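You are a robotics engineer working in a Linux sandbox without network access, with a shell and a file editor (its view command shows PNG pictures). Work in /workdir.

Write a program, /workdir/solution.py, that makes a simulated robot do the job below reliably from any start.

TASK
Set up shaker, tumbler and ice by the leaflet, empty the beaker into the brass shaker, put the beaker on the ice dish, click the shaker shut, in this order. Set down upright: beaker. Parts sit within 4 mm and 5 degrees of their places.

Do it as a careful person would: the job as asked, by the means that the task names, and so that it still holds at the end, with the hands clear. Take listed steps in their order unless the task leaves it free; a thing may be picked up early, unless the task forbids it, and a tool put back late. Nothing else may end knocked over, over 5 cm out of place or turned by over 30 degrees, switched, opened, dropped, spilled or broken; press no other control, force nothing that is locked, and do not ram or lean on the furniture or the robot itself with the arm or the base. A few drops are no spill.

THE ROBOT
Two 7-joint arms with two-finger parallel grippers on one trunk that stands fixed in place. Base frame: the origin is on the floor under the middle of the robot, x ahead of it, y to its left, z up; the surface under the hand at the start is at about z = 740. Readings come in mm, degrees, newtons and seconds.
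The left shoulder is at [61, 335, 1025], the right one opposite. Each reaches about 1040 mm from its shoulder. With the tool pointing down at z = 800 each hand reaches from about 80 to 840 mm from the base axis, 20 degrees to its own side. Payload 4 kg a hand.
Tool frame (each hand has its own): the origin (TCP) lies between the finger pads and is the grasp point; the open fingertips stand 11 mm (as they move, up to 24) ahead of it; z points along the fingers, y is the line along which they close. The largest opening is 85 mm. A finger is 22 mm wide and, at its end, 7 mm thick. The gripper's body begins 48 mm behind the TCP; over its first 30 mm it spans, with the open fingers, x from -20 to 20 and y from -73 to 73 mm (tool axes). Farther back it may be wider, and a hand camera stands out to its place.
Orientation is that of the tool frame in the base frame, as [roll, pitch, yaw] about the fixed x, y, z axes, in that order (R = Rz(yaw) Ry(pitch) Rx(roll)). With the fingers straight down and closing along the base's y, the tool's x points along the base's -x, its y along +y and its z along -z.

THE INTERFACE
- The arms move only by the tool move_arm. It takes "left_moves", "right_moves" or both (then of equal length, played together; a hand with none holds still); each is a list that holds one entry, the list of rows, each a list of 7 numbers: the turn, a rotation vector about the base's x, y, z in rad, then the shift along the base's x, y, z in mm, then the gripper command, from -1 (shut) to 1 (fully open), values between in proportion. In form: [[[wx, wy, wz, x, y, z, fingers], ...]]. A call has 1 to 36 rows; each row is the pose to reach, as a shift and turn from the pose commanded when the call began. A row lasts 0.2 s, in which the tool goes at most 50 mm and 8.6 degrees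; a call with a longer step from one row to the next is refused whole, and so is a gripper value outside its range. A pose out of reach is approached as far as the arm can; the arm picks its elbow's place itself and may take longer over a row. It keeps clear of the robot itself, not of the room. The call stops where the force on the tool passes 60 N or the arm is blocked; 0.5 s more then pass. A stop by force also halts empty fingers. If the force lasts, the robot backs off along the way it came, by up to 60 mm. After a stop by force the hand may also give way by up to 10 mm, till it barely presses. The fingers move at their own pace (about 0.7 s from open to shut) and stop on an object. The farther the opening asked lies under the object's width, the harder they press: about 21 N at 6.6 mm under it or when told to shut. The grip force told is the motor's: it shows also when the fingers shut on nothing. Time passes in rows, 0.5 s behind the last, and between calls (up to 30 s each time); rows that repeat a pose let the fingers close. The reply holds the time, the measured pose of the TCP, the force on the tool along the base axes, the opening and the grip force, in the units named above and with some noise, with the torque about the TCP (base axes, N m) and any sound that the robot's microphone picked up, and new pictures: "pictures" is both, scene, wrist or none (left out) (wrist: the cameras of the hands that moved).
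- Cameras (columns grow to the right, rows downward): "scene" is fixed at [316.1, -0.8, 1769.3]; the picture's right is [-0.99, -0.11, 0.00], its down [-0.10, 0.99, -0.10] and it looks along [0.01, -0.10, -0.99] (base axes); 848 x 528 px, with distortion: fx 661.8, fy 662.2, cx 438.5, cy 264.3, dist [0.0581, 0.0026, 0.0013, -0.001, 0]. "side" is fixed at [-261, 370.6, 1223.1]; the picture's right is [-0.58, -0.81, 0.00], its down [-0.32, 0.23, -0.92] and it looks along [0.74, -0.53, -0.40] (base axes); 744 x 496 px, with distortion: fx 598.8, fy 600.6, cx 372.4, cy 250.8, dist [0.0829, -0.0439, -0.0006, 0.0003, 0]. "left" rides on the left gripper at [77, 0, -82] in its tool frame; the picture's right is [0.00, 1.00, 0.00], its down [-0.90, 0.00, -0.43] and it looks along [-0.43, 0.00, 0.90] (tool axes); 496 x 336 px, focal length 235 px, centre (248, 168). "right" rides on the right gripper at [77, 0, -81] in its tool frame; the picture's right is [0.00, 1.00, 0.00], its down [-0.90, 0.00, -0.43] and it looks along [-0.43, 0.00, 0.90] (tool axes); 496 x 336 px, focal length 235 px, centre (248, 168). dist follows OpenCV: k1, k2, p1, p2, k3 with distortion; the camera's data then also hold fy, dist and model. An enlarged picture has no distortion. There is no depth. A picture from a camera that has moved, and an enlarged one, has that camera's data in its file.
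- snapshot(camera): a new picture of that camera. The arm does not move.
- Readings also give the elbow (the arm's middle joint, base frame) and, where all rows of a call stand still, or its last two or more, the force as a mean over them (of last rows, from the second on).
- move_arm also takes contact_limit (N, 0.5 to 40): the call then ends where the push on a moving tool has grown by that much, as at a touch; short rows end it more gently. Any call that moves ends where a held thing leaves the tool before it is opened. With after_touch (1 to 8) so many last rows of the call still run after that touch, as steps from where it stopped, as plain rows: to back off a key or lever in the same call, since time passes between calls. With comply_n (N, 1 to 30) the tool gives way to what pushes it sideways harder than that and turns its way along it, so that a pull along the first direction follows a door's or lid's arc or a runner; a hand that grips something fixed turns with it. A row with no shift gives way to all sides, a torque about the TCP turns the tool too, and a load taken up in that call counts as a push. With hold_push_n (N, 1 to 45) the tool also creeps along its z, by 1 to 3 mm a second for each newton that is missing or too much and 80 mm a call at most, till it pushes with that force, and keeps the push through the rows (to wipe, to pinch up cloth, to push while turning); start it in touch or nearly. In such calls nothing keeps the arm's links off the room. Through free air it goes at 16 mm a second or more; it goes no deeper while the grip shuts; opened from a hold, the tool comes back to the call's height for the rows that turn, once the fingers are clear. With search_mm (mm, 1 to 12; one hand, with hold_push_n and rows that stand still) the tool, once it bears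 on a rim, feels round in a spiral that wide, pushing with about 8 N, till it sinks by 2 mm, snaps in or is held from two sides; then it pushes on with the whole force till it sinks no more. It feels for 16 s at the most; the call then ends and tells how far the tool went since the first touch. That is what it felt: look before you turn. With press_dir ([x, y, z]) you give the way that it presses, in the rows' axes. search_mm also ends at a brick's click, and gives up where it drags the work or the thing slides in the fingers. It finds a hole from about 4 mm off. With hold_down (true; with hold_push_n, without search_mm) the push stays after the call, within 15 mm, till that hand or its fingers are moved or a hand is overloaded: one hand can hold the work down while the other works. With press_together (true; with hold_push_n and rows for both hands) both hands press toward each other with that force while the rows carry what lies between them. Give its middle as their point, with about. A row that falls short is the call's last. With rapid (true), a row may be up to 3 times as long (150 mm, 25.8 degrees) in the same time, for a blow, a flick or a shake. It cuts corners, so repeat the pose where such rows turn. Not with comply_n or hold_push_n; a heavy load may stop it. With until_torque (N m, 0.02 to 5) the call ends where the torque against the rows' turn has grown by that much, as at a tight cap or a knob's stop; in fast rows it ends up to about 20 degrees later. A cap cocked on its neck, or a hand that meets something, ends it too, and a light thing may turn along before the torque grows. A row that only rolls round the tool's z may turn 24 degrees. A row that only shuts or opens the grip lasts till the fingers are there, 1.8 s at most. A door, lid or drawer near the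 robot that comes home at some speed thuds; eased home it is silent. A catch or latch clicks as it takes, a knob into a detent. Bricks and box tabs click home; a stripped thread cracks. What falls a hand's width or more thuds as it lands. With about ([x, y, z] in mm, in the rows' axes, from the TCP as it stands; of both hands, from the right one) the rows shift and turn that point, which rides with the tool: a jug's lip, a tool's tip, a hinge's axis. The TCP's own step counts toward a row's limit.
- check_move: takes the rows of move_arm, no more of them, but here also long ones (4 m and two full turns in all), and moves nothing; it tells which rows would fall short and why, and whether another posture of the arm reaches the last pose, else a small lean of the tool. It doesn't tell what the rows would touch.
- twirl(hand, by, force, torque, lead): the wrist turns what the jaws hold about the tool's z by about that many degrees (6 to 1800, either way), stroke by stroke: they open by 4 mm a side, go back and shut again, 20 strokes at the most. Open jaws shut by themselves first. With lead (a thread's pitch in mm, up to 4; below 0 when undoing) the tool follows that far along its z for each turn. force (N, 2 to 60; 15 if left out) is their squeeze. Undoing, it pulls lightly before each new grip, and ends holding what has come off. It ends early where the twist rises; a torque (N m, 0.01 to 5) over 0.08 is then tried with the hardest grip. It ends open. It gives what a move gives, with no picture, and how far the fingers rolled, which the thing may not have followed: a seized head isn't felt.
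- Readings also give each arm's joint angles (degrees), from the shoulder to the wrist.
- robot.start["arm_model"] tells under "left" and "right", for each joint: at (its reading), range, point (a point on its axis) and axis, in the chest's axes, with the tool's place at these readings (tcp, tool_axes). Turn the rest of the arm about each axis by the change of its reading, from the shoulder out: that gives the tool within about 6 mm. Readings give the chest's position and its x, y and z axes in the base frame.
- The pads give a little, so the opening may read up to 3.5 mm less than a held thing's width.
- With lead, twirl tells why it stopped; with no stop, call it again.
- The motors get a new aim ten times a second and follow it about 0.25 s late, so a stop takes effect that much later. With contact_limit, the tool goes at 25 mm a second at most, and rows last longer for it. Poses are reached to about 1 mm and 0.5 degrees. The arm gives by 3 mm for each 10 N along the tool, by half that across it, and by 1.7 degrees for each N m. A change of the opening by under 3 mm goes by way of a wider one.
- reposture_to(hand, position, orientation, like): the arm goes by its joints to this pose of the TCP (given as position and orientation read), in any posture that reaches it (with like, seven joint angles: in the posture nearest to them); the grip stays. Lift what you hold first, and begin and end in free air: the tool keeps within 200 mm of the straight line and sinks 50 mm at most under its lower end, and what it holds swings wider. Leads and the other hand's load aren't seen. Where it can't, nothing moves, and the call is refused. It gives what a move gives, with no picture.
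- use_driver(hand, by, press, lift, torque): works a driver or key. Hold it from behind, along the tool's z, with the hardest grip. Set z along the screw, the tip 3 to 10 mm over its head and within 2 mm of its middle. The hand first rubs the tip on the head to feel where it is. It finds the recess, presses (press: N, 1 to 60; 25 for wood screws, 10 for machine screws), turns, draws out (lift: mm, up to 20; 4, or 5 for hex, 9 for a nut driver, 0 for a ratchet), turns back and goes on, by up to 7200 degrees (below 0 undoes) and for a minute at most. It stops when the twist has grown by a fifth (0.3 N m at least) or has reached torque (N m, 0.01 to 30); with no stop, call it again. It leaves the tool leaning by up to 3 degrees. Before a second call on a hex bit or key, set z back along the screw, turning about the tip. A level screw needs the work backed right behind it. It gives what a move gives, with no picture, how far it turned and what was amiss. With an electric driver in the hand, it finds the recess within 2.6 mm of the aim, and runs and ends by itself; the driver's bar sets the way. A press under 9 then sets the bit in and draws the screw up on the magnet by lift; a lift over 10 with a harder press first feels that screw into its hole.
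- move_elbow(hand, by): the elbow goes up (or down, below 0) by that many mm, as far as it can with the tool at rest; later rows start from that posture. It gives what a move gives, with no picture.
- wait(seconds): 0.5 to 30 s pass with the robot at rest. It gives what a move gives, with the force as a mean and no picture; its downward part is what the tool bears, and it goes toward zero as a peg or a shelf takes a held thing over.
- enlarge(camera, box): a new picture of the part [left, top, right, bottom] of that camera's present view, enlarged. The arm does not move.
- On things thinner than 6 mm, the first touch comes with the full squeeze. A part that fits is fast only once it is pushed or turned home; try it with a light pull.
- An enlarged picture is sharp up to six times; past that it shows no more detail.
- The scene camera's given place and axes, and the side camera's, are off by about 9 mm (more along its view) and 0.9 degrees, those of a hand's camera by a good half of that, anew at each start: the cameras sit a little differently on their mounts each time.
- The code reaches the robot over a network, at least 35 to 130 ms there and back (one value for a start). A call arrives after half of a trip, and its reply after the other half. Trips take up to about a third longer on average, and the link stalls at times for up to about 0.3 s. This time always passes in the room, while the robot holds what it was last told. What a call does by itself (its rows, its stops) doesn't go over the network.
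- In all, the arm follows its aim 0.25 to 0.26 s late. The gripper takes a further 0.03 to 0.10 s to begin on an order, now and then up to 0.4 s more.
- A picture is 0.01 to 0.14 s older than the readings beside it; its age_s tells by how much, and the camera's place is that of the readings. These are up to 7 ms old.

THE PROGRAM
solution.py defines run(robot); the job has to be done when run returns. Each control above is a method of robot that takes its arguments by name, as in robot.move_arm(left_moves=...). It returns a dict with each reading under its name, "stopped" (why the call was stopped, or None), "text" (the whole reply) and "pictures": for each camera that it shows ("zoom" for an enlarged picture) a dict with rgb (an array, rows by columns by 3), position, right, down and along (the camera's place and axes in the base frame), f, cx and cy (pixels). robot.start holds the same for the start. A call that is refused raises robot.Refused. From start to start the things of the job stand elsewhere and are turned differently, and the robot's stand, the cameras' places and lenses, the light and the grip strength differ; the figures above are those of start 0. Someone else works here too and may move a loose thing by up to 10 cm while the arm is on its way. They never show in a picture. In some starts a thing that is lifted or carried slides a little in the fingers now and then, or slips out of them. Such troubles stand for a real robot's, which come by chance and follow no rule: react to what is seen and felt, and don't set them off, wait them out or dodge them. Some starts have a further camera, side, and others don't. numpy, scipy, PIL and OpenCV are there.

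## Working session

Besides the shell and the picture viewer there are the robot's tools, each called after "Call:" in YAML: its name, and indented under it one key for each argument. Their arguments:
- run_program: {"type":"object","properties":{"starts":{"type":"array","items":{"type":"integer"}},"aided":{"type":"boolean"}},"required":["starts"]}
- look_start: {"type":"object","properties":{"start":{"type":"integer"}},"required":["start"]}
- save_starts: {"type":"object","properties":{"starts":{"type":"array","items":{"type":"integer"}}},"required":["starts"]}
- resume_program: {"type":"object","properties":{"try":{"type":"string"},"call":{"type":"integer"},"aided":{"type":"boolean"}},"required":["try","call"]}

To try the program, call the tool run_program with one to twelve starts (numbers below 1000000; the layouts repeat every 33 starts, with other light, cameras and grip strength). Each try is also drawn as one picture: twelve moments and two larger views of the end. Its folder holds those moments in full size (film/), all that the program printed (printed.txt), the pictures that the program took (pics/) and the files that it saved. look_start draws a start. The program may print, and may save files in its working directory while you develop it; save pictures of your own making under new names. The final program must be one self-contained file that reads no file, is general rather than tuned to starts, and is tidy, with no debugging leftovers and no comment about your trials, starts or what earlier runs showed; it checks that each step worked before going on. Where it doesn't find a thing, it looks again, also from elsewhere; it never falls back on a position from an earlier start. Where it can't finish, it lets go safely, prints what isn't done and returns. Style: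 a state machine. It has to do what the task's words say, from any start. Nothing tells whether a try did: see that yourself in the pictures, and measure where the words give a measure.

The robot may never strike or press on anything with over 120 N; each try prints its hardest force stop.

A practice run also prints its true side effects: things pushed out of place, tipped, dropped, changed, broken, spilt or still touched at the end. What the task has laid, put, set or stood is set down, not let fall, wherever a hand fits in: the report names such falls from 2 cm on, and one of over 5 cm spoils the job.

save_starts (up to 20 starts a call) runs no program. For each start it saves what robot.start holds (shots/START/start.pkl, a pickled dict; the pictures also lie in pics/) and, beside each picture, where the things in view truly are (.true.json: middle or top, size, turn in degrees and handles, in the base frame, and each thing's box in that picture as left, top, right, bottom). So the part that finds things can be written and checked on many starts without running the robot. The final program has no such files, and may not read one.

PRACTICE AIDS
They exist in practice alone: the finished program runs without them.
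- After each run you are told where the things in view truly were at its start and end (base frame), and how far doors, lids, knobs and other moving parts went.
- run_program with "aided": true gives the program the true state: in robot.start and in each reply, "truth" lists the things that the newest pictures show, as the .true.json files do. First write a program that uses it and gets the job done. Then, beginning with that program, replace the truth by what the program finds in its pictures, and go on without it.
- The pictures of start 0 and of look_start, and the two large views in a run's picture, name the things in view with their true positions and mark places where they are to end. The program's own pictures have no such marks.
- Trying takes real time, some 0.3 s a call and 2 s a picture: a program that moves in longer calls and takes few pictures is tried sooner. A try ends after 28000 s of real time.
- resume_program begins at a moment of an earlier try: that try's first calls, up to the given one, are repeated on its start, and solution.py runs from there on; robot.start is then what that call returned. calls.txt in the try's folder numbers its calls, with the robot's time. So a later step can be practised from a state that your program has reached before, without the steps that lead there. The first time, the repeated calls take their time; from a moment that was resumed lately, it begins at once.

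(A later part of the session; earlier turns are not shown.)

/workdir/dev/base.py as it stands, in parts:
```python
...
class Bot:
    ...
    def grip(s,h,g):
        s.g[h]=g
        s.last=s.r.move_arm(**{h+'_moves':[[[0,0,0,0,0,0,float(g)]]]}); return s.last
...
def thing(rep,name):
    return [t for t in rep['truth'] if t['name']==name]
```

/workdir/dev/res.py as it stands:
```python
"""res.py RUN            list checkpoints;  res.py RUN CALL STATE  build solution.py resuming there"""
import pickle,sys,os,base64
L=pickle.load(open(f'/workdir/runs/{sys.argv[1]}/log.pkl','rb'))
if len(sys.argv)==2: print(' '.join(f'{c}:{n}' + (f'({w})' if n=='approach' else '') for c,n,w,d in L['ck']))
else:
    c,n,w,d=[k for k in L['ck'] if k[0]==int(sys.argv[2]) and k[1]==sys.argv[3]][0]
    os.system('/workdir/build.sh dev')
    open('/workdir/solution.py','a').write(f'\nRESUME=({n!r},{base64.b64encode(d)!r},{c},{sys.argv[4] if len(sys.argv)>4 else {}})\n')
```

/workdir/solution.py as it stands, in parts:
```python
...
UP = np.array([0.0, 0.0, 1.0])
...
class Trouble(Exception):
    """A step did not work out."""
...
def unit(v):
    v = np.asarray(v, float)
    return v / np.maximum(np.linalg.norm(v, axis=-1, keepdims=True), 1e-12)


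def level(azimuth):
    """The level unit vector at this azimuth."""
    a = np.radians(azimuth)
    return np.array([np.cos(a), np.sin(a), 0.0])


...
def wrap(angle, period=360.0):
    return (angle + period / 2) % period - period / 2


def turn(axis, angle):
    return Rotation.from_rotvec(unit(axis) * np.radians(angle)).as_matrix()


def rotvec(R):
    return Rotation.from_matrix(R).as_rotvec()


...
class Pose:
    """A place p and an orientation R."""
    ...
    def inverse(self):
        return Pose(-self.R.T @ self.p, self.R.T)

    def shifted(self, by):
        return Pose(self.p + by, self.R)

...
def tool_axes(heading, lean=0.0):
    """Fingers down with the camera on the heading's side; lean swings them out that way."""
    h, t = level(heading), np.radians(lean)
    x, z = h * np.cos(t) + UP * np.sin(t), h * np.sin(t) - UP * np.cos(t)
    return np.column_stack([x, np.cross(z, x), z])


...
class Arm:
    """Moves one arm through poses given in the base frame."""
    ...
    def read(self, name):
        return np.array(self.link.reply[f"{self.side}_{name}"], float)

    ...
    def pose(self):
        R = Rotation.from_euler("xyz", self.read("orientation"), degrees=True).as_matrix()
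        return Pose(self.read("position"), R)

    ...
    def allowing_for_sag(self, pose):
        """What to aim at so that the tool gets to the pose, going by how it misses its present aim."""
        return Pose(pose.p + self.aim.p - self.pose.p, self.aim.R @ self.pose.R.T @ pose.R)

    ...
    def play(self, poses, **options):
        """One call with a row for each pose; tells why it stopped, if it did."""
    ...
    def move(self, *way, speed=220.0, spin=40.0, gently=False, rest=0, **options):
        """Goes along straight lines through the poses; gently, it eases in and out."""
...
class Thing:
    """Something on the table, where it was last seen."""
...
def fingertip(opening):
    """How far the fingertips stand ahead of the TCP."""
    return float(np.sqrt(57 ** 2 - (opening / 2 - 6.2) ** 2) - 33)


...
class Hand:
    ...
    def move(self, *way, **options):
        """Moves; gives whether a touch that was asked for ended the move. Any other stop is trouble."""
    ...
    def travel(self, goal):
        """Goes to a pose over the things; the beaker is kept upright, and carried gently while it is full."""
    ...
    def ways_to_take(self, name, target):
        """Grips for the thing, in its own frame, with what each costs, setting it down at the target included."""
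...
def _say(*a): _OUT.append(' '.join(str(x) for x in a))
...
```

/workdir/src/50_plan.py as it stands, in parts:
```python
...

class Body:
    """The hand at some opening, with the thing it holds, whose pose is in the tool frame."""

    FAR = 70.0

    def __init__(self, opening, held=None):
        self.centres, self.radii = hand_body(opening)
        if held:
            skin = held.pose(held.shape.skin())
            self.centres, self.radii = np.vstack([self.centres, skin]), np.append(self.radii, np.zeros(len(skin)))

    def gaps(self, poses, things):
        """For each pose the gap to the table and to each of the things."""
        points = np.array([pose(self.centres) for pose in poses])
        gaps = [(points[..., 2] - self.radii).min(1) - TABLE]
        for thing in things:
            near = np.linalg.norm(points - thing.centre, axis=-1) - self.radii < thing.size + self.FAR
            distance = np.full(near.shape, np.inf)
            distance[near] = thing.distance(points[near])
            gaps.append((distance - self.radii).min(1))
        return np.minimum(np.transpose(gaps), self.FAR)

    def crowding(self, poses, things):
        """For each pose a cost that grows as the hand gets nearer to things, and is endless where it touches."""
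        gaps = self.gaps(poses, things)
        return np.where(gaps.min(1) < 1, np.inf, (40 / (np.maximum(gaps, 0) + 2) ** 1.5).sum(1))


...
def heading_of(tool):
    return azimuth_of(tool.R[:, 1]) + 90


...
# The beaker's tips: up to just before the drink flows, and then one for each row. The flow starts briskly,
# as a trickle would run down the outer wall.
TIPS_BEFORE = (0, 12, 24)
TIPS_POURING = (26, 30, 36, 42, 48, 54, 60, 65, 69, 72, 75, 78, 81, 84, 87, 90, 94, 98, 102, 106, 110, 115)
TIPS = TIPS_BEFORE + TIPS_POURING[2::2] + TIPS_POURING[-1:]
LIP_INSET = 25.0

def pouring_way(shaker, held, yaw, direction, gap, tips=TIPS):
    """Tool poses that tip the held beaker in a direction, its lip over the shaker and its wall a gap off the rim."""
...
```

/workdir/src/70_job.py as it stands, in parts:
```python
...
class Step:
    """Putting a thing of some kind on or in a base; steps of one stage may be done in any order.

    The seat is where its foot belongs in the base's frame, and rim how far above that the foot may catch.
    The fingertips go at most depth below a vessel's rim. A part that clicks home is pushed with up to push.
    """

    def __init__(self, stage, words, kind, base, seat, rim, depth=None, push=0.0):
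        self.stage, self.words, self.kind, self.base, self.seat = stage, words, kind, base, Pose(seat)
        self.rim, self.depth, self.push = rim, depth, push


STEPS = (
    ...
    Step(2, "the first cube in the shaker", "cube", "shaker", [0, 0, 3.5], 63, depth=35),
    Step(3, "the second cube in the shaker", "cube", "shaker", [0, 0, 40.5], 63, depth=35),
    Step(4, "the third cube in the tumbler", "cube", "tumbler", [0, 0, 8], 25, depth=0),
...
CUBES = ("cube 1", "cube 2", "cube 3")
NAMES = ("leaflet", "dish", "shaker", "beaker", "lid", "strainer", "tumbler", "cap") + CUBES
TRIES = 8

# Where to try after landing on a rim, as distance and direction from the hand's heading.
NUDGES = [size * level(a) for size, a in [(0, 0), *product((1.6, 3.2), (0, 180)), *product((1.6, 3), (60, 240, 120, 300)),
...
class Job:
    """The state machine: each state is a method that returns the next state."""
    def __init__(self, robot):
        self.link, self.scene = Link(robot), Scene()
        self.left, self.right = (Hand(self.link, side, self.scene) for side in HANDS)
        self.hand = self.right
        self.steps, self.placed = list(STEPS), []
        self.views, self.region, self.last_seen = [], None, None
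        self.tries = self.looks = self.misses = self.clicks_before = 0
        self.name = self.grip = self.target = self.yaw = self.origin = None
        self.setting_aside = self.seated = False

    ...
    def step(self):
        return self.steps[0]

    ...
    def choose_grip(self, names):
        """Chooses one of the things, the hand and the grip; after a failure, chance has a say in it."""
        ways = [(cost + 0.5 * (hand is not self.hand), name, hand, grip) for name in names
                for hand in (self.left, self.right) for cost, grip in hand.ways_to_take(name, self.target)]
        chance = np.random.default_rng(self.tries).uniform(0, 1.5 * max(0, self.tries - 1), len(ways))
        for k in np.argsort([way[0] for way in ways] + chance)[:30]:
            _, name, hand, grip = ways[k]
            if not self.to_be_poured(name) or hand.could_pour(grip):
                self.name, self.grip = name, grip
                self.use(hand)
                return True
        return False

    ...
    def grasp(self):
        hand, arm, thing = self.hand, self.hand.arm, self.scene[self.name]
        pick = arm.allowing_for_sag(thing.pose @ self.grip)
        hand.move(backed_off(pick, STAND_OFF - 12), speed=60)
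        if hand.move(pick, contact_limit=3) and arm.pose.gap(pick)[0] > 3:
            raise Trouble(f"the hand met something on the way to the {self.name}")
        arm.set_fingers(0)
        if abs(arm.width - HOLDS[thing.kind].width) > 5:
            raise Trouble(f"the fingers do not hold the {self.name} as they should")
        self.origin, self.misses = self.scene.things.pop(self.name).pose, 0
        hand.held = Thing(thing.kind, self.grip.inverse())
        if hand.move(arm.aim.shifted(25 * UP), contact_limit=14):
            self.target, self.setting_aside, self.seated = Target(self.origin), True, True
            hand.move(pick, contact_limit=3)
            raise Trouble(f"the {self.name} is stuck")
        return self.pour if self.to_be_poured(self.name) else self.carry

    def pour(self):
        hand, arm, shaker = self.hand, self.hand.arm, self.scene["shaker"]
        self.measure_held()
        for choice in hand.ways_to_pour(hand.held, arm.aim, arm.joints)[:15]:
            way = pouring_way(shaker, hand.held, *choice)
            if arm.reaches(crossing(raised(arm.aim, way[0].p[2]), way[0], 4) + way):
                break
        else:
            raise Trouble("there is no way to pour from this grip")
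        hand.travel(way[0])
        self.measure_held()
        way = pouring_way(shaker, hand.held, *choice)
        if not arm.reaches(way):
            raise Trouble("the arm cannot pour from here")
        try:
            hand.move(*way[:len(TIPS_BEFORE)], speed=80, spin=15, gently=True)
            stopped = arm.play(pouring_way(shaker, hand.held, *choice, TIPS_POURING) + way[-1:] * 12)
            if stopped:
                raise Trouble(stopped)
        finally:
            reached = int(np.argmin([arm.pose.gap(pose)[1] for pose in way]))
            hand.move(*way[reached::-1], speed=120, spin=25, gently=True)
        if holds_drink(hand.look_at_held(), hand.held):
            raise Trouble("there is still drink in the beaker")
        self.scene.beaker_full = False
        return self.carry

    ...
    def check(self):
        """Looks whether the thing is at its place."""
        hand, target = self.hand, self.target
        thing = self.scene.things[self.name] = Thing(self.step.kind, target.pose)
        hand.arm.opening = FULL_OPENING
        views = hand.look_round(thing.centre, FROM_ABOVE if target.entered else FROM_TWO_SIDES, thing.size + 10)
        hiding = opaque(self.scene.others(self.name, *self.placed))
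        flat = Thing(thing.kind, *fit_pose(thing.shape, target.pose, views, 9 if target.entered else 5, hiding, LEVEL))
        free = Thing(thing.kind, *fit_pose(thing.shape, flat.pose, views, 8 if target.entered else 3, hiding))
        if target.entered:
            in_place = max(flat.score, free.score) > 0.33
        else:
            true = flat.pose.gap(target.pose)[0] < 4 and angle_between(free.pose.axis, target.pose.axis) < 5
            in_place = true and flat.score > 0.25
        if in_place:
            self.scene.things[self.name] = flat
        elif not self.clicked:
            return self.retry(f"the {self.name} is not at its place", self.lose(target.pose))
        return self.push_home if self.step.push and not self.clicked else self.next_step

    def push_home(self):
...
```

```bash
cd /workdir && python3 - <<'EOF'
def sub(path,old,new,count=1):
    s=open(path).read(); assert s.count(old)>=1,(path,old); open(path,'w').write(s.replace(old,new,count))
sub('src/50_plan.py','''# as a trickle would run down the outer wall.
TIPS_BEFORE = (0, 12, 24)
TIPS_POURING = (26, 30, 36, 42, 48, 54, 60, 65, 69, 72, 75, 78, 81, 84, 87, 90, 94, 98, 102, 106, 110, 115)
TIPS = TIPS_BEFORE + TIPS_POURING[2::2] + TIPS_POURING[-1:]
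''','''# as a trickle would run down the outer wall, and goes on slowly, as a gush would shift the ice.
TIPS_BEFORE = (0, 12, 24)
TIPS_POURING = (26, 30, 36, 42, 48, 53.5, 57.5, 60, *np.linspace(62, 92, 23), 95, 99, 104, 110, 115)
TIPS = TIPS_BEFORE + (36, 48, 60, 69, 75, 81, 87, 94, 102, 110, 115)
''')
J='src/70_job.py'
sub(J,'''            stopped = arm.play(pouring_way(shaker, hand.held, *choice, TIPS_POURING) + way[-1:] * 12)
            if stopped:
                raise Trouble(stopped)
''','''            stopped = arm.play(pouring_way(shaker, hand.held, *choice, TIPS_POURING)) or arm.play(way[-1:] * 10)
            if stopped:
                raise Trouble(stopped)
''')
sub(J,'''        hand.held = Thing(thing.kind, self.grip.inverse())
''','''        hand.held = Thing(thing.kind, between_pads(arm.pose.inverse() @ thing.pose, self.grip.inverse()))
''')
sub('src/50_plan.py','''class Body:''','''def between_pads(pose, meant):
    """A thing's pose in the tool frame once the pads have centred it and squared it up as it was meant to be."""
    return Pose(pose.p * [1, 0, 1], turn([0, 1, 0], np.degrees(rotvec(pose.R @ meant.R.T)[1])) @ meant.R)


class Body:''')
sub(J,'''    The fingertips go at most depth below a vessel's rim. A part that clicks home is pushed with up to push.
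    """

    def __init__(self, stage, words, kind, base, seat, rim, depth=None, push=0.0):
        self.stage, self.words, self.kind, self.base, self.seat = stage, words, kind, base, Pose(seat)
        self.rim, self.depth, self.push = rim, depth, push
''','''    The fingertips go at most depth below a vessel's rim. A part that clicks home is pushed with up to push.
    A stacked cube glances off the lower one unless it is held quite level.
    """

    def __init__(self, stage, words, kind, base, seat, rim, depth=None, push=0.0, stacked=False):
        self.stage, self.words, self.kind, self.base, self.seat = stage, words, kind, base, Pose(seat)
        self.rim, self.depth, self.push, self.stacked = rim, depth, push, stacked
''')
sub(J,'[0, 0, 40.5], 63, depth=35)','[0, 0, 40.5], 63, depth=35, stacked=True)')
sub(J,'''        ways = [(cost + 0.5 * (hand is not self.hand), name, hand, grip) for name in names
                for hand in (self.left, self.right) for cost, grip in hand.ways_to_take(name, self.target)]
''','''        per_degree = 0.6 if self.step.stacked else -0.4
        ways = [(cost + 0.5 * (hand is not self.hand) + per_degree * self.scene[name].pose.tilt, name, hand, grip)
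                for name in names for hand in (self.left, self.right) for cost, grip in hand.ways_to_take(name, self.target)]
''')
sub(J,'''        return self.push_home if self.step.push and not self.clicked else self.next_step
''','''        if self.step.stacked:
            return self.centre_ice
        return self.push_home if self.step.push and not self.clicked else self.next_step

    def centre_ice(self):
        """Slides the two cubes to the shaker's axis by the upper one; a skewed pair is first squared up at the wall."""
        hand, arm, middle = self.hand, self.hand.arm, self.target.pose.p
        lower, upper = (self.scene[name] for name in (next(name for name in self.placed if name in CUBES), self.name))
        low, high = ((cube.pose.p - middle) * [1, 1, 0] for cube in (lower, upper))
        if max(np.linalg.norm(low), np.linalg.norm(high)) < 2.4 or self.slides == 2:
            return self.next_step
        self.slides += 1
        skewed = np.linalg.norm(high - low) > 3.5
        ends = [ICE_PLAY * unit(low - high), np.zeros(3)] if skewed else [(high - low) / 2]
        arm.opening = 0
        top = Pose(middle + high / 3 + (upper.shape.height + fingertip(0)) * UP, tool_axes(heading_of(arm.aim)))
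        hand.travel(top.shifted(70 * UP))
        hand.move(arm.allowing_for_sag(top).shifted(6 * UP), contact_limit=3)
        hand.move(arm.aim.shifted(-10 * UP), speed=5, contact_limit=2)
        start = arm.pose.p - high
        for end in ends:
            arm.move(arm.aim.shifted((start + end - arm.pose.p) * [1, 1, 0]), speed=5, hold_push_n=2.5)
        lower.pose = lower.pose.shifted(-low if skewed else ends[0] - high)
        hand.move(arm.aim.shifted(8 * UP), speed=15)
        hand.move(arm.aim.shifted(70 * UP), speed=70)
        return self.check
''')
sub(J,'self.tries = self.looks = self.misses = self.clicks_before = 0','self.tries = self.looks = self.misses = self.slides = self.clicks_before = 0')
sub(J,'TRIES = 8\n','TRIES = 8\nICE_PLAY = 10.0\n')
EOF
cat > dev/xd.py <<'EOF'

def _cubes():
    sh=[t for t in _TRUTH if t['name']=='brass shaker'][0]
    C=sorted([t for t in _TRUTH if t['name']=='big ice cube' and np.hypot(*(np.array(t['centre'])-sh['centre'])[:2])<20 and t['centre'][2]<850],key=lambda t:t['centre'][2])
    return [(*(np.array(t['centre'])-[*sh['centre'][:2],0]).astype(int).tolist(),t['tilt']%90,round(wrap(t['yaw'],90))) for t in C]
_mv=Arm.move
def _move(self,*a,**k):
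    r=_mv(self,*a,**k)
    try: _say('   mv',self.pose.p,self.force,_cubes(),r and r[:30])
    except Exception: pass
    return r
Arm.move=_move
Job.next_step=lambda s:None
EOF
python3 dev/res.py 018_start59 236 check "{'slides':0}" && cat dev/xd.py >> solution.py
```

```text
2141 solution.py
```

Call:
resume_program:
  try: "018_start59"
  call: 236
  aided: true

```text
start 59: the program ran to its end; ended at 365 s after 24 calls; force stops 0; side effects: none; picture: runs/023_start59/film.png
truly, at the start (base frame, mm): brass shaker middle [518.0, 187.0, 799.0], turned 82.0 degrees; low tumbler middle [493.0, -10.0, 782.0], turned -94.0 degrees; big ice cube middle [304.0, 320.0, 776.0], turned -3.0 degrees; big ice cube middle [304.0, 258.0, 776.0], turned 5.0 degrees; big ice cube middle [344.0, 222.0, 772.0], turned 10.0 degrees; beaker middle [459.0, 327.0, 806.0], turned 151.0 degrees; ice dish middle [332.0, 271.0, 754.0], turned -89.0 degrees; strainer insert middle [412.0, -309.0, 761.0], turned -112.0 degrees; domed shaker lid middle [230.0, -120.0, 775.0], turned -178.0 degrees; shaker cap middle [504.0, -134.0, 752.0], turned 12.0 degrees; slate stand middle [368.0, 30.0, 760.0], turned -90.0 degrees; shaker board middle [368.0, 30.0, 745.0], turned -90.0 degrees; leaflet middle [721.0, 40.0, 873.0], turned -81.0 degrees
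truly, at the end (base frame, mm): brass shaker middle [370.0, 78.0, 817.0], turned 78.0 degrees; low tumbler middle [368.0, -24.0, 794.0], turned -114.0 degrees; big ice cube middle [368.0, 73.0, 780.0], turned 1.0 degrees; big ice cube middle [304.0, 258.0, 776.0], turned 5.0 degrees; big ice cube middle [367.0, 81.0, 817.0], turned 0.0 degrees; beaker middle [459.0, 327.0, 806.0], turned 151.0 degrees; ice dish middle [332.0, 271.0, 754.0], turned -89.0 degrees; strainer insert middle [412.0, -310.0, 761.0], turned -112.0 degrees; domed shaker lid middle [230.0, -120.0, 775.0], turned -178.0 degrees; shaker cap middle [504.0, -134.0, 752.0], turned 12.0 degrees; slate stand middle [368.0, 30.0, 760.0], turned -90.0 degrees; shaker board middle [368.0, 30.0, 745.0], turned -90.0 degrees; leaflet middle [721.0, 40.0, 873.0], turned -81.0 degrees
 real 43 mem 98
```

```bash
cd /workdir && cut -c1-250 runs/023_start59/log.txt
```

```text
   mv [322.8 120.6 963.3] [-0.5  0.1  0.2] [(-1, 8, 817, 0, -1)] None
[333s #239]  check 0.55 off [ 0.  -3.5  0. ] err[ 0.  -8.8 -0.2] t0/0 y-0 free 0.58 err[ 3.7 -3.9 18. ] t21/0 y5
   mv [369.2  78.7 928.5] [-0.7 -0.6 -0.4] [(-1, 0, 780, 0, 0), (-1, 8, 817, 0, -1)] None
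   mv [369.7  80.6 865.4] [0.4 0.8 0.1] [(-1, 0, 780, 0, 0), (-1, 8, 817, 0, -1)] None
   mv [367.9  80.9 859.6] [-0.5  0.6  0.3] [(-1, 0, 780, 0, 0), (-1, 8, 817, 0, -1)] stopped in row 8 (left hand): 
   mv [372.9  92.9 859.7] [-0.9 -0.8  3.1] [(0, 2, 780, 0, 1), (0, 11, 817, 0, 0)] None
   mv [368.3  84.3 859.6] [-0.3  0.8  3.2] [(-4, -5, 780, 0, 1), (-4, 2, 817, 0, 0)] None
   mv [368.4  83.7 867.5] [-0.5  0.2  0.3] [(-4, -5, 780, 0, 1), (-4, 2, 817, 0, 0)] None
   mv [368.9  84.5 937.4] [-0.2 -0.3 -0.4] [(-4, -5, 780, 0, 1), (-4, 2, 817, 0, 0)] None
   mv [323.1 119.3 963.6] [0.3 0.6 0. ] [(-4, -5, 780, 0, 1), (-4, 2, 817, 0, 0)] None
[352s #250]  check 0.62 off [-3.  -0.2 -0. ] err[ 0.1  0.4 -0.2] t0/0 y1 free 0.64 err[ 5.3 -0.2 18.4] t18/0 y1
   mv [369.6  79.7 929.3] [ 0.6  0.  -0.5] [(-4, -5, 780, 0, 1), (-4, 2, 817, 0, 0)] None
   mv [365.8  81.8 862.9] [-0.3 -0.7 -0.7] [(-4, -5, 780, 0, 1), (-4, 2, 817, 0, 0)] None
   mv [367.7  82.2 859.7] [0.2 0.1 0.6] [(-4, -5, 780, 0, 1), (-4, 2, 817, 0, 0)] stopped in row 8 (left hand): 
   mv [369.3  82.5 859.5] [-0.1  0.4  5. ] [(-2, -5, 780, 0, 1), (-3, 2, 817, 0, 0)] None
   mv [369.4  82.9 865.7] [-1.  -0.6  0.5] [(-2, -5, 780, 0, 1), (-3, 3, 817, 0, 0)] None
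   mv [370.7  82.2 936.4] [-0.4 -0.3 -0.2] [(-2, -5, 780, 0, 1), (-3, 3, 817, 0, 0)] None
   mv [324.1 121.1 961.8] [ 0.4 -0.3 -0.4] [(-2, -5, 780, 0, 1), (-3, 3, 817, 0, 0)] None
[365s #260]  check 0.57 off [-1.5  0.2 -0. ] err[ 0.5 -0.1 -0.2] t0/0 y2 free 0.54 err[ 9.8 -1.6 16.9] t27/0 y1
```

```bash
cd /workdir && ls && ls runs | tail -30 && wc -l src/*.py && cat build.sh
```

```text
build.sh
data
dev
dump.py
m.py
mont.py
pics
runs
shots
solution.py
src
src_v1
start0
v
012_start9
013_start9
014_start9
015_start9
016_start12
016_start16
016_start17
016_start22
016_start23
016_start24
016_start26
016_start29
016_start3
016_start30
016_start5
016_start8
017_start3
018_start36
018_start41
018_start49
018_start50
018_start55
018_start59
018_start62
018_start96
019_start59
020_start59
021_start59
022_start59
023_start59
  119 src/00_head.py
  189 src/10_arm.py
  237 src/20_view.py
  287 src/30_shapes.py
  264 src/40_find.py
  164 src/50_plan.py
  268 src/60_hand.py
  507 src/70_job.py
 2035 total
#!/bin/sh
cd /workdir; cat src/*.py > solution.py
if [ "$1" = dev ]; then cat dev/hook.py >> solution.py; fi
python3 -c "import ast;ast.parse(open('solution.py').read())" && wc -l solution.py
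```

```bash
cd /workdir && cat src/00_head.py src/10_arm.py src/20_view.py
```

```text
"""Sets up a cocktail shaker by its leaflet, fills it from the beaker and clicks it shut.

Lengths are in mm, angles in degrees, forces in N; places are in the robot's base frame.
"""
from itertools import islice, product

import cv2
import numpy as np
from scipy.spatial.transform import Rotation

UP = np.array([0.0, 0.0, 1.0])
HANDS = ("left", "right")
TABLE = 740.0
FULL_OPENING = 85.0
WRIST = 310.0


class Trouble(Exception):
    """A step did not work out."""


# ---------------------------------------------------------------- geometry

def unit(v):
    v = np.asarray(v, float)
    return v / np.maximum(np.linalg.norm(v, axis=-1, keepdims=True), 1e-12)


def level(azimuth):
    """The level unit vector at this azimuth."""
    a = np.radians(azimuth)
    return np.array([np.cos(a), np.sin(a), 0.0])


def azimuth_of(v):
    return float(np.degrees(np.arctan2(v[1], v[0])))


def angle_between(a, b):
    return float(np.degrees(np.arccos(np.clip(unit(a) @ unit(b), -1, 1))))


def wrap(angle, period=360.0):
    return (angle + period / 2) % period - period / 2


def turn(axis, angle):
    return Rotation.from_rotvec(unit(axis) * np.radians(angle)).as_matrix()


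def rotvec(R):
    return Rotation.from_matrix(R).as_rotvec()


def swing(a, b):
    """The least turn that takes direction a to direction b."""
    axis = np.cross(a, b)
    if np.linalg.norm(axis) < 1e-9:
        return np.eye(3) if np.dot(a, b) > 0 else turn(np.cross(a, [0.3, 0.5, 0.8]), 180)
    return turn(axis, angle_between(a, b))


class Pose:
    """A place p and an orientation R."""

    def __init__(self, p=(0, 0, 0), R=None):
        self.p = np.array(p, float)
        self.R = np.eye(3) if R is None else np.array(R, float)

    def __matmul__(self, other):
        return Pose(self.p + self.R @ other.p, self.R @ other.R)

    def __call__(self, points):
        return np.asarray(points, float) @ self.R.T + self.p

    def local(self, points):
        return (np.asarray(points, float) - self.p) @ self.R

    def inverse(self):
        return Pose(-self.R.T @ self.p, self.R.T)

    def shifted(self, by):
        return Pose(self.p + by, self.R)

    def at_height(self, z):
        return Pose([self.p[0], self.p[1], z], self.R)

    def turned(self, R, about):
        return Pose(about + R @ (self.p - about), R @ self.R)

    def towards(self, other, part):
        step = Rotation.from_rotvec(part * rotvec(other.R @ self.R.T)).as_matrix()
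        return Pose(self.p + part * (other.p - self.p), step @ self.R)

    def gap(self, other):
        """Distance and angle to the other pose."""
        angle = np.degrees(np.linalg.norm(rotvec(other.R @ self.R.T)))
        return float(np.linalg.norm(other.p - self.p)), float(angle)

    @property
    def axis(self):
        return self.R[:, 2]

    @property
    def tilt(self):
        return angle_between(self.axis, UP)

    @property
    def yaw(self):
        return azimuth_of(self.R[:, 0])


def tool_axes(heading, lean=0.0):
    """Fingers down with the camera on the heading's side; lean swings them out that way."""
    h, t = level(heading), np.radians(lean)
    x, z = h * np.cos(t) + UP * np.sin(t), h * np.sin(t) - UP * np.cos(t)
    return np.column_stack([x, np.cross(z, x), z])


# ---------------------------------------------------------------- the arms

class Kinematics:
    """One arm's joints, worked out for many postures at once."""

    EASY = np.array([0.0, 15.0, 0.0, 85.0, 0.0, 80.0, 0.0])

    def __init__(self, model, chest):
        self.at = np.array(model["at"], float)
        self.low, self.high = np.array(model["range"], float).T
        self.points = np.array(model["point"], float) + chest
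        self.axes = unit(model["axis"])
        self.tcp = np.array(model["tcp"], float) + chest
        self.tool = np.array(model["tool_axes"], float).T
        self.cross = np.array([np.cross(np.eye(3), a) for a in self.axes])
        self.shoulder = self.points[1]

    def forward(self, q):
        """Tool places, tool axes, joint points and joint axes."""
        d = np.radians(q - self.at)
        R, t = np.tile(np.eye(3), (len(q), 1, 1)), np.zeros((len(q), 3))
        points, axes = [], []
        for i, K in enumerate(self.cross):
            points.append(R @ self.points[i] + t)
            axes.append(R @ self.axes[i])
            s, c = np.sin(d[:, i, None, None]), np.cos(d[:, i, None, None])
            R = R @ (np.eye(3) + s * K + (1 - c) * (K @ K))
            t = points[-1] - R @ self.points[i]
        return R @ self.tcp + t, R @ self.tool, np.stack(points, 1), np.stack(axes, 1)

    def solve(self, q, p, R, rounds):
        """Postures near q for the tool poses (p, R), and by how much they miss."""
        middle, half = (self.high + self.low) / 2, (self.high - self.low) / 2
        for k in range(rounds + 1):
            tcp, tool, points, axes = self.forward(q)
            twist = Rotation.from_matrix(R @ tool.transpose(0, 2, 1)).as_rotvec()
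            error = np.hstack([(p - tcp) / 300, twist])
            if k == rounds:
                return q, 300 * np.linalg.norm(error, axis=1)
            lever = np.cross(axes, tcp[:, None] - points) / 300
            J = np.concatenate([lever, axes], 2).transpose(0, 2, 1)
            Jt = J.transpose(0, 2, 1)
            pull = -0.4 * ((q - middle) / half) ** 5
            pull[:, :3] += np.cross(axes[:, :3], points[:, 3:4] - points[:, :3])[:, :, 2] / 3000
            rest = error - (J @ pull[:, :, None])[:, :, 0]
            step = pull + (Jt @ np.linalg.solve(J @ Jt + 4e-4 * np.eye(6), rest[:, :, None]))[:, :, 0]
            step /= np.maximum(1, np.abs(step).max(1, keepdims=True) / 0.35)
            q = np.clip(q + np.degrees(step), self.low, self.high)

    def margin(self, q, miss):
        """Degrees left to the nearest joint's end; below zero where the pose is missed."""
        room = np.minimum(q - self.low, self.high - q)
        room[:, 3] = np.minimum(q[:, 3] - 14, 2 * (self.high[3] - q[:, 3]))
        room[:, 5] = np.minimum(room[:, 5], np.abs(q[:, 5]) + 3)
        return np.where(miss < 6, room.min(1), -miss)

    def follow(self, q, paths):
        """Runs along equally long lists of poses; gives last postures and least margins."""
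        q = np.broadcast_to(q, (len(paths), 7)).astype(float)
        least = np.full(len(paths), np.inf)
        p0, R0 = self.forward(q)[:2]
        for k in range(len(paths[0])):
            p1, R1 = np.array([a[k].p for a in paths]), np.array([a[k].R for a in paths])
            twist = Rotation.from_matrix(R1 @ R0.transpose(0, 2, 1)).as_rotvec()
            far = max(np.linalg.norm(p1 - p0, axis=1).max() / 80, np.linalg.norm(twist, axis=1).max() / 0.3)
            steps = int(far) + 1
            for part in np.arange(1, steps + 1) / steps:
                R = Rotation.from_rotvec(part * twist).as_matrix() @ R0
                q, miss = self.solve(q, p0 + part * (p1 - p0), R, 4)
                least = np.minimum(least, self.margin(q, miss))
            p0, R0 = p1, R1
        return q, least

    def easy_postures(self, poses):
        """For each pose the posture with the elbow up and the joints unwound, and its margin."""
        p, R = np.array([a.p for a in poses]), np.array([a.R for a in poses])
        q = np.tile(self.EASY, (len(poses), 1))
        out = p - WRIST * R[:, :, 2] - self.shoulder
        q[:, 0] = np.clip(np.degrees(np.arctan2(out[:, 1], out[:, 0])), -110, 110) * self.axes[0, 2]
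        q, miss = self.solve(q, p, R, 30)
        return q, self.margin(q, miss)


class Arm:
    """Moves one arm through poses given in the base frame."""

    def __init__(self, link, side):
        self.link, self.side = link, side
        self.sign = 1 if side == "left" else -1
        start = link.robot.start
        self.kinematics = Kinematics(start["arm_model"][side], np.array(start["chest position"], float))
        self.aim = self.pose
        self.opening = FULL_OPENING

    def read(self, name):
        return np.array(self.link.reply[f"{self.side}_{name}"], float)

    @property
    def pose(self):
        R = Rotation.from_euler("xyz", self.read("orientation"), degrees=True).as_matrix()
        return Pose(self.read("position"), R)

    @property
    def joints(self):
        return self.read("joint angles")

    @property
    def width(self):
        return float(self.read("grip_width"))

    @property
    def force(self):
        return self.read("wrist_force")

    def outward(self, point):
        """The azimuth at which the point lies from the shoulder."""
        return azimuth_of(point - self.kinematics.shoulder)

    def allowing_for_sag(self, pose):
        """What to aim at so that the tool gets to the pose, going by how it misses its present aim."""
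        return Pose(pose.p + self.aim.p - self.pose.p, self.aim.R @ self.pose.R.T @ pose.R)

    def rows(self, poses):
        fingers = float(np.clip(2 * self.opening / FULL_OPENING - 1, -1, 1))
        rows = [[*map(float, rotvec(a.R @ self.aim.R.T)), *map(float, a.p - self.aim.p), fingers] for a in poses]
        return {f"{self.side}_moves": [rows]}

    def reaches(self, poses):
        """Whether the robot itself finds all these poses in reach, one after the other."""
        return "every row is in reach" in self.link.call("check_move", **self.rows(poses))["text"]

    def play(self, poses, **options):
        """One call with a row for each pose; tells why it stopped, if it did."""
        stopped = self.link.call("move_arm", **self.rows(poses), **options)["stopped"]
        distance, angle = self.pose.gap(poses[-1])
        if distance > (20 if "contact_limit" in options else 8) or angle > 4:
            stopped = stopped or "the arm fell short"
        self.aim = self.pose if stopped else poses[-1]
        return stopped

    def move(self, *way, speed=220.0, spin=40.0, gently=False, rest=0, **options):
        """Goes along straight lines through the poses; gently, it eases in and out."""
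        corners = [self.aim, *way]
        gaps = np.array([a.gap(b) for a, b in zip(corners, corners[1:])])
        times = np.concatenate([[0], np.cumsum(np.maximum(gaps[:, 0] / speed, gaps[:, 1] / spin) + 1e-6)])
        count = int(np.ceil(times[-1] / 0.2)) + (3 if gently else 0)
        pace = np.ones(count)
        if gently:
            pace = np.minimum(1, np.minimum(np.arange(1, count + 1), np.arange(count, 0, -1)) / 4)
        poses = []
        for t in times[-1] * np.cumsum(pace) / pace.sum():
            k = min(np.searchsorted(times, t), len(way)) - 1
            poses.append(corners[k].towards(corners[k + 1], min(1, (t - times[k]) / (times[k + 1] - times[k]))))
        poses += [way[-1]] * rest
        for first in range(0, len(poses), 36):
            stopped = self.play(poses[first:first + 36], **options)
            if stopped:
                return stopped
        return None

    def set_fingers(self, opening):
        self.opening = opening
        self.play([self.aim])

    def reposture(self, pose, like):
        angles = Rotation.from_matrix(pose.R).as_euler("xyz", degrees=True)
        try:
            self.link.call("reposture_to", hand=self.side, position=pose.p.tolist(),
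                           orientation=angles.tolist(), like=[float(a) for a in like])
        except self.link.robot.Refused:
            return False
        self.aim = self.pose
        return self.pose.gap(pose)[0] < 10


class Link:
    """Calls the robot, keeps its newest readings and counts the clicks it hears."""

    def __init__(self, robot):
        self.robot, self.reply, self.clicks = robot, robot.start, 0

    def call(self, name, **arguments):
        reply = getattr(self.robot, name)(**arguments)
        self.reply = {**self.reply, **reply}
        sounds = [line for line in reply.get("text", "").splitlines() if "heard" in line]
        self.clicks += any("snap" in line or "click" in line for line in sounds)
        return reply


# ---------------------------------------------------------------- pictures

class View:
    """A picture free of distortion, with its camera's data."""

    def __init__(self, picture, mount=None, hidden=None):
        self.rgb = picture["rgb"]
        self.f, self.centre = float(picture["f"]), np.array([picture["cx"], picture["cy"]], float) - 0.5
        axes = np.column_stack([picture[name] for name in ("right", "down", "along")])
        self.told = Pose(picture["position"], Rotation.from_matrix(axes).as_matrix())
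        self.mount = mount or Pose()
        self.hidden = hidden
        self._slopes = None

    @property
    def camera(self):
        return self.told @ self.mount

    def project(self, points):
        """Pixels and depths of the points."""
        q = self.camera.local(points)
        depth = np.maximum(q[..., 2], 1e-3)
        return self.centre + self.f * q[..., :2] / depth[..., None], depth

    def shows(self, pixels, border=3, masked=True):
        height, width = self.rgb.shape[:2]
        inside = (pixels > border).all(-1) & (pixels < (width - 1 - border, height - 1 - border)).all(-1)
        if masked and self.hidden is not None:
            at = np.where(inside[..., None], pixels, 0).astype(int)
            inside &= ~self.hidden[at[..., 1], at[..., 0]]
        return inside

    def colours(self, points):
        """Which of the points the picture shows, and the colours there."""
        pixels = self.project(points)[0]
        shown = self.shows(pixels)
        at = np.round(pixels[shown]).astype(int)
        return shown, self.rgb[at[:, 1], at[:, 0]].astype(float)

    @property
    def slopes(self):
        """How colour changes at each pixel: the sums of dx dx, dx dy and dy dy."""
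        if self._slopes is None:
            self._slopes = colour_slopes(self.rgb, 0.8)
        return self._slopes

    def plan(self, grid, z, image=None):
        """The picture as a map of the level plane at height z, and where that map is valid."""
        camera = self.camera
        K = np.array([[self.f, 0, self.centre[0]], [0, self.f, self.centre[1]], [0, 0, 1]])
        onto = np.column_stack([[grid.step, 0, 0], [0, grid.step, 0], np.append(grid.low, z) - camera.p])
        H = K @ camera.R.T @ onto
        free = np.ones(self.rgb.shape[:2], np.uint8) if self.hidden is None else (~self.hidden).astype(np.uint8)
        warped = cv2.warpPerspective(self.rgb if image is None else image, H, grid.size,
                                     flags=cv2.INTER_LINEAR | cv2.WARP_INVERSE_MAP, borderMode=cv2.BORDER_REPLICATE)
        valid = cv2.warpPerspective(free, H, grid.size, flags=cv2.INTER_NEAREST | cv2.WARP_INVERSE_MAP)
        ahead = H[2, 0] * np.arange(grid.size[0]) + H[2, 1] * np.arange(grid.size[1])[:, None] + H[2, 2] > 0
        return warped, (valid > 0) & ahead


class Grid:
    """A level raster; its columns run along x and its rows along y."""

    def __init__(self, low, high, step):
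        self.low, self.step = np.array(low[:2], float), step
        self.size = tuple(int(n) + 1 for n in (np.array(high[:2]) - self.low) / step)

    def place(self, row, column, z):
        return np.array([*(self.low + self.step * np.array([column, row])), z])

    def points(self, z):
        rows, columns = np.mgrid[:self.size[1], :self.size[0]] * self.step
        return np.dstack([columns + self.low[0], rows + self.low[1], np.full(rows.shape, z)])


def colour_slopes(rgb, blur):
    image = cv2.GaussianBlur(np.log(rgb.astype(np.float32) + 25), (0, 0), blur)
    dx, dy = (cv2.Scharr(image, -1, *order, scale=1 / 32) for order in ((1, 0), (0, 1)))
    ones = np.ones((1, 3), np.float32)
    return cv2.merge([cv2.transform(a * b, ones) for a, b in ((dx, dx), (dx, dy), (dy, dy))])


def edge_strength(slopes, nx, ny):
    """How much more the colour changes across the direction (nx, ny) than along it."""
    xx, xy, yy = slopes[..., 0], slopes[..., 1], slopes[..., 2]
    across = np.maximum(nx * nx * xx + 2 * nx * ny * xy + ny * ny * yy, 0)
    return np.sqrt(across) - np.sqrt(np.maximum(xx + yy - across, 0))


def warmth(rgb):
    """Near 0 for grey things and larger for wood and brass."""
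    rgb = np.asarray(rgb, np.float32)
    return (rgb[..., 0] - rgb[..., 2]) / (rgb[..., 0] + rgb[..., 2] + 20)


def brassiness(rgb):
    """From 0 for wood and grey things to 1 for brass."""
    rgb = np.asarray(rgb, np.float32)
    yellow = (rgb[..., 1] - rgb[..., 2]) / (rgb[..., 1] + rgb[..., 2] + 12)
    return np.clip((yellow - 0.31) / 0.15, 0, 1)


def redness(rgb):
    """Larger for the drink than for anything else."""
    rgb = np.asarray(rgb, np.float32)
    return (rgb[..., 0] + rgb[..., 2] - 2 * rgb[..., 1]) / (rgb.sum(-1) + 40)


def peaks(score, count, apart):
    """The highest cells of a map, each some cells apart from the others."""
    score, found = score.astype(np.float32), []
    for _ in range(count):
        row, column = np.unravel_index(np.argmax(score), score.shape)
        found.append((float(score[row, column]), row, column))
        score[max(0, row - apart):row + apart + 1, max(0, column - apart):column + apart + 1] = -np.inf
    return found


# ---------------------------------------------------------------- fitting outlines to edges

class Edges:
    """The picture edges that lie near a shape's outline, as distances in mm across it."""

    KEPT = 5

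    def __init__(self, shape, pose, views, reach, others=()):
        parts = [self.search(shape, pose, view, k, reach, others) for k, view in enumerate(views)]
        parts = [part for part in parts if part]
        self.count = sum(len(part[0]) for part in parts)
        if parts:
            self.points, self.normals, self.offsets, self.strengths, self.grain, self.view = (
                np.concatenate(a) for a in zip(*parts))

    def search(self, shape, pose, view, number, reach, others):
        camera = view.camera
        pixel, depth = view.project(pose(shape.middle))
        if not view.shows(pixel, -view.f * (shape.radius + shape.height) / depth, masked=False):
            return None
        points, tangents = shape.outline(pose.local(camera.p))
        points, tangents = pose(points), tangents @ pose.R.T
        pixels, depth = view.project(points)
        keep = view.shows(pixels) & (depth > 30)
        for other in others:
            keep[keep] = ~other.hides(points[keep], camera.p)
        if keep.sum() < 4:
            return None
        points, tangents, pixels, depth = (a[keep] for a in (points, tangents, pixels, depth))
        normals = unit(np.cross(points - camera.p, tangents))
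        flat = (normals @ camera.R)[:, :2]
        grain = depth / view.f * np.linalg.norm(flat, axis=1)
        flat = unit(flat).astype(np.float32)
        span = int(np.clip(reach / np.median(grain), 3, 150)) + 1
        path = pixels[:, None] + np.arange(-span, span + 1)[:, None] * flat[:, None]
        slopes = cv2.remap(view.slopes, path.astype(np.float32), None, cv2.INTER_LINEAR)
        strength = np.maximum(edge_strength(slopes, flat[:, :1], flat[:, 1:]), 0) * view.shows(path, 1)
        before, here, after = strength[:, :-2], strength[:, 1:-1], strength[:, 2:]
        tops = np.where((here > before) & (here >= after), here, 0)
        where = np.arange(1 - span, span) + 0.5 * (before - after) / np.minimum(before - 2 * here + after, -1e-9)
        best = np.argsort(-tops / (1 + (where / span) ** 2), axis=1)[:, :self.KEPT]
        tops, where = np.take_along_axis(tops, best, 1), np.take_along_axis(where, best, 1)
        offsets = np.where(tops > 0, where, 1e3) * grain[:, None]
        strengths = tops ** 2 / (tops ** 2 + shape.contrast ** 2)
        return points, normals, offsets, strengths, grain, np.full(len(points), number)

    def levers(self, about):
        """How far a shift and a turn about that point carry each point across the outline."""
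        return np.hstack([self.normals, np.cross(self.points - about, self.normals)])

    def match(self, moved, slack):
        width = np.hypot(slack, 0.7 * self.grain)
        return self.strengths * np.exp(-0.5 * ((self.offsets - moved[..., None]) / width[:, None]) ** 2), width

    def settle(self, levers, starts, stiffness, slacks, rest=0.0):
        """From each start, the small move that lays the outline best onto edges; gives the best one."""
        moves = np.array(starts, float)
        for slack in slacks:
            for _ in range(3):
                fit, width = self.match(moves @ levers.T, slack)
                total = fit.sum(2)
                goal = (fit * self.offsets).sum(2) / (total + 1e-9)
                weighted = (total / (total + 0.15) / width ** 2)[:, :, None] * levers
                moves = np.linalg.solve(levers.T @ weighted + np.diag(stiffness),
                                        ((goal[:, None] @ weighted)[:, 0] + stiffness * rest)[..., None])[..., 0]
        merit = self.match(moves @ levers.T, slacks[-1])[0].max(2).sum(1)
        return moves[np.argmax(merit - 0.1 * (moves - rest) ** 2 @ stiffness)]

    def score(self, doubt=0.0):
        """From 0 to 1, how well edges lie on the points; doubt counts as so many points with no edge."""
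        if not self.count:
            return 0.0
        return float(self.match(np.zeros(self.count), 0.4)[0].max(1).sum() / (self.count + doubt))


def fit_pose(shape, pose, views, reach, others=(), freedom=None):
    """Fits a pose that is off by up to reach; gives it with the share of its outline that is seen.

    freedom holds how far the pose is expected to shift along, and turn about, the base's axes.
    """
    freedom = np.array(freedom if freedom is not None else [30, 30, 30, 30, 30, 30], float)
    freedom[3:] = np.radians(freedom[3:])
    spread = np.minimum(freedom, 0.5 * reach / np.array([1, 1, 1] + [1.5 * shape.radius] * 3))
    starts = np.vstack([np.zeros(6), np.random.default_rng(0).normal(size=(11, 6)) * spread])
    done = np.zeros(6)
    for width, slacks in ((1.5 * reach, (reach / 3, reach / 6)), (reach / 2 + 1, (reach / 6, 0.7)), (2, (0.5, 0.3))):
        edges = Edges(shape, pose, views, width, others)
        if edges.count < 12:
            return pose, 0.0
        middle = pose(shape.middle)
        move = edges.settle(edges.levers(middle), starts, 1 / freedom ** 2, slacks, -done)
        pose = pose.turned(Rotation.from_rotvec(move[3:]).as_matrix(), middle).shifted(move[:3])
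        done, starts = done + move, np.zeros((1, 6))
    return pose, Edges(shape, pose, views, 2, others).score(0.4 * min(shape.radius, 45) * len(views) ** 0.5)


def fit_mount(shape, pose, views):
    """Corrects the mount that the views share, by a thing that stands level; gives its pose and fit."""
    mount = views[0].mount
    stiffness = 1 / np.array([20, 20, 1e-3, 1e-5, 1e-5, 0.2, 6, 6, 6, 0.012, 0.012, 0.012]) ** 2
    spread = np.array([8, 8, 0, 0, 0, 0.04, 4, 4, 4, 0.008, 0.008, 0.008])
    starts = np.vstack([np.zeros(12), np.random.default_rng(0).normal(size=(24, 12)) * spread])
    for reach, slacks in ((24, (5, 3, 2)), (5, (2, 1, 0.6)), (2, (0.5, 0.3)), (1.5, (0.3, 0.15))):
        edges = Edges(shape, pose, views, reach)
        if edges.count < 60:
            return pose, 0.0
        by_camera = np.zeros((edges.count, 6))
        for k, view in enumerate(views):
            levers = -edges.levers(view.camera.p)[edges.view == k]
            by_camera[edges.view == k] = np.hstack([levers[:, :3] @ view.camera.R, levers[:, 3:] @ view.camera.R])
        rest = np.concatenate([np.zeros(6), -mount.p, -rotvec(mount.R)])
        move = edges.settle(np.hstack([edges.levers(pose.p), by_camera]), starts, stiffness, slacks, rest)
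        starts = np.zeros((1, 12))
        pose = pose.turned(Rotation.from_rotvec(move[3:6]).as_matrix(), pose.p).shifted(move[:3])
        moved = mount @ Pose(move[6:9], Rotation.from_rotvec(move[9:]).as_matrix())
        mount.p, mount.R = moved.p, moved.R
    return pose, Edges(shape, pose, views, 2).score()
```

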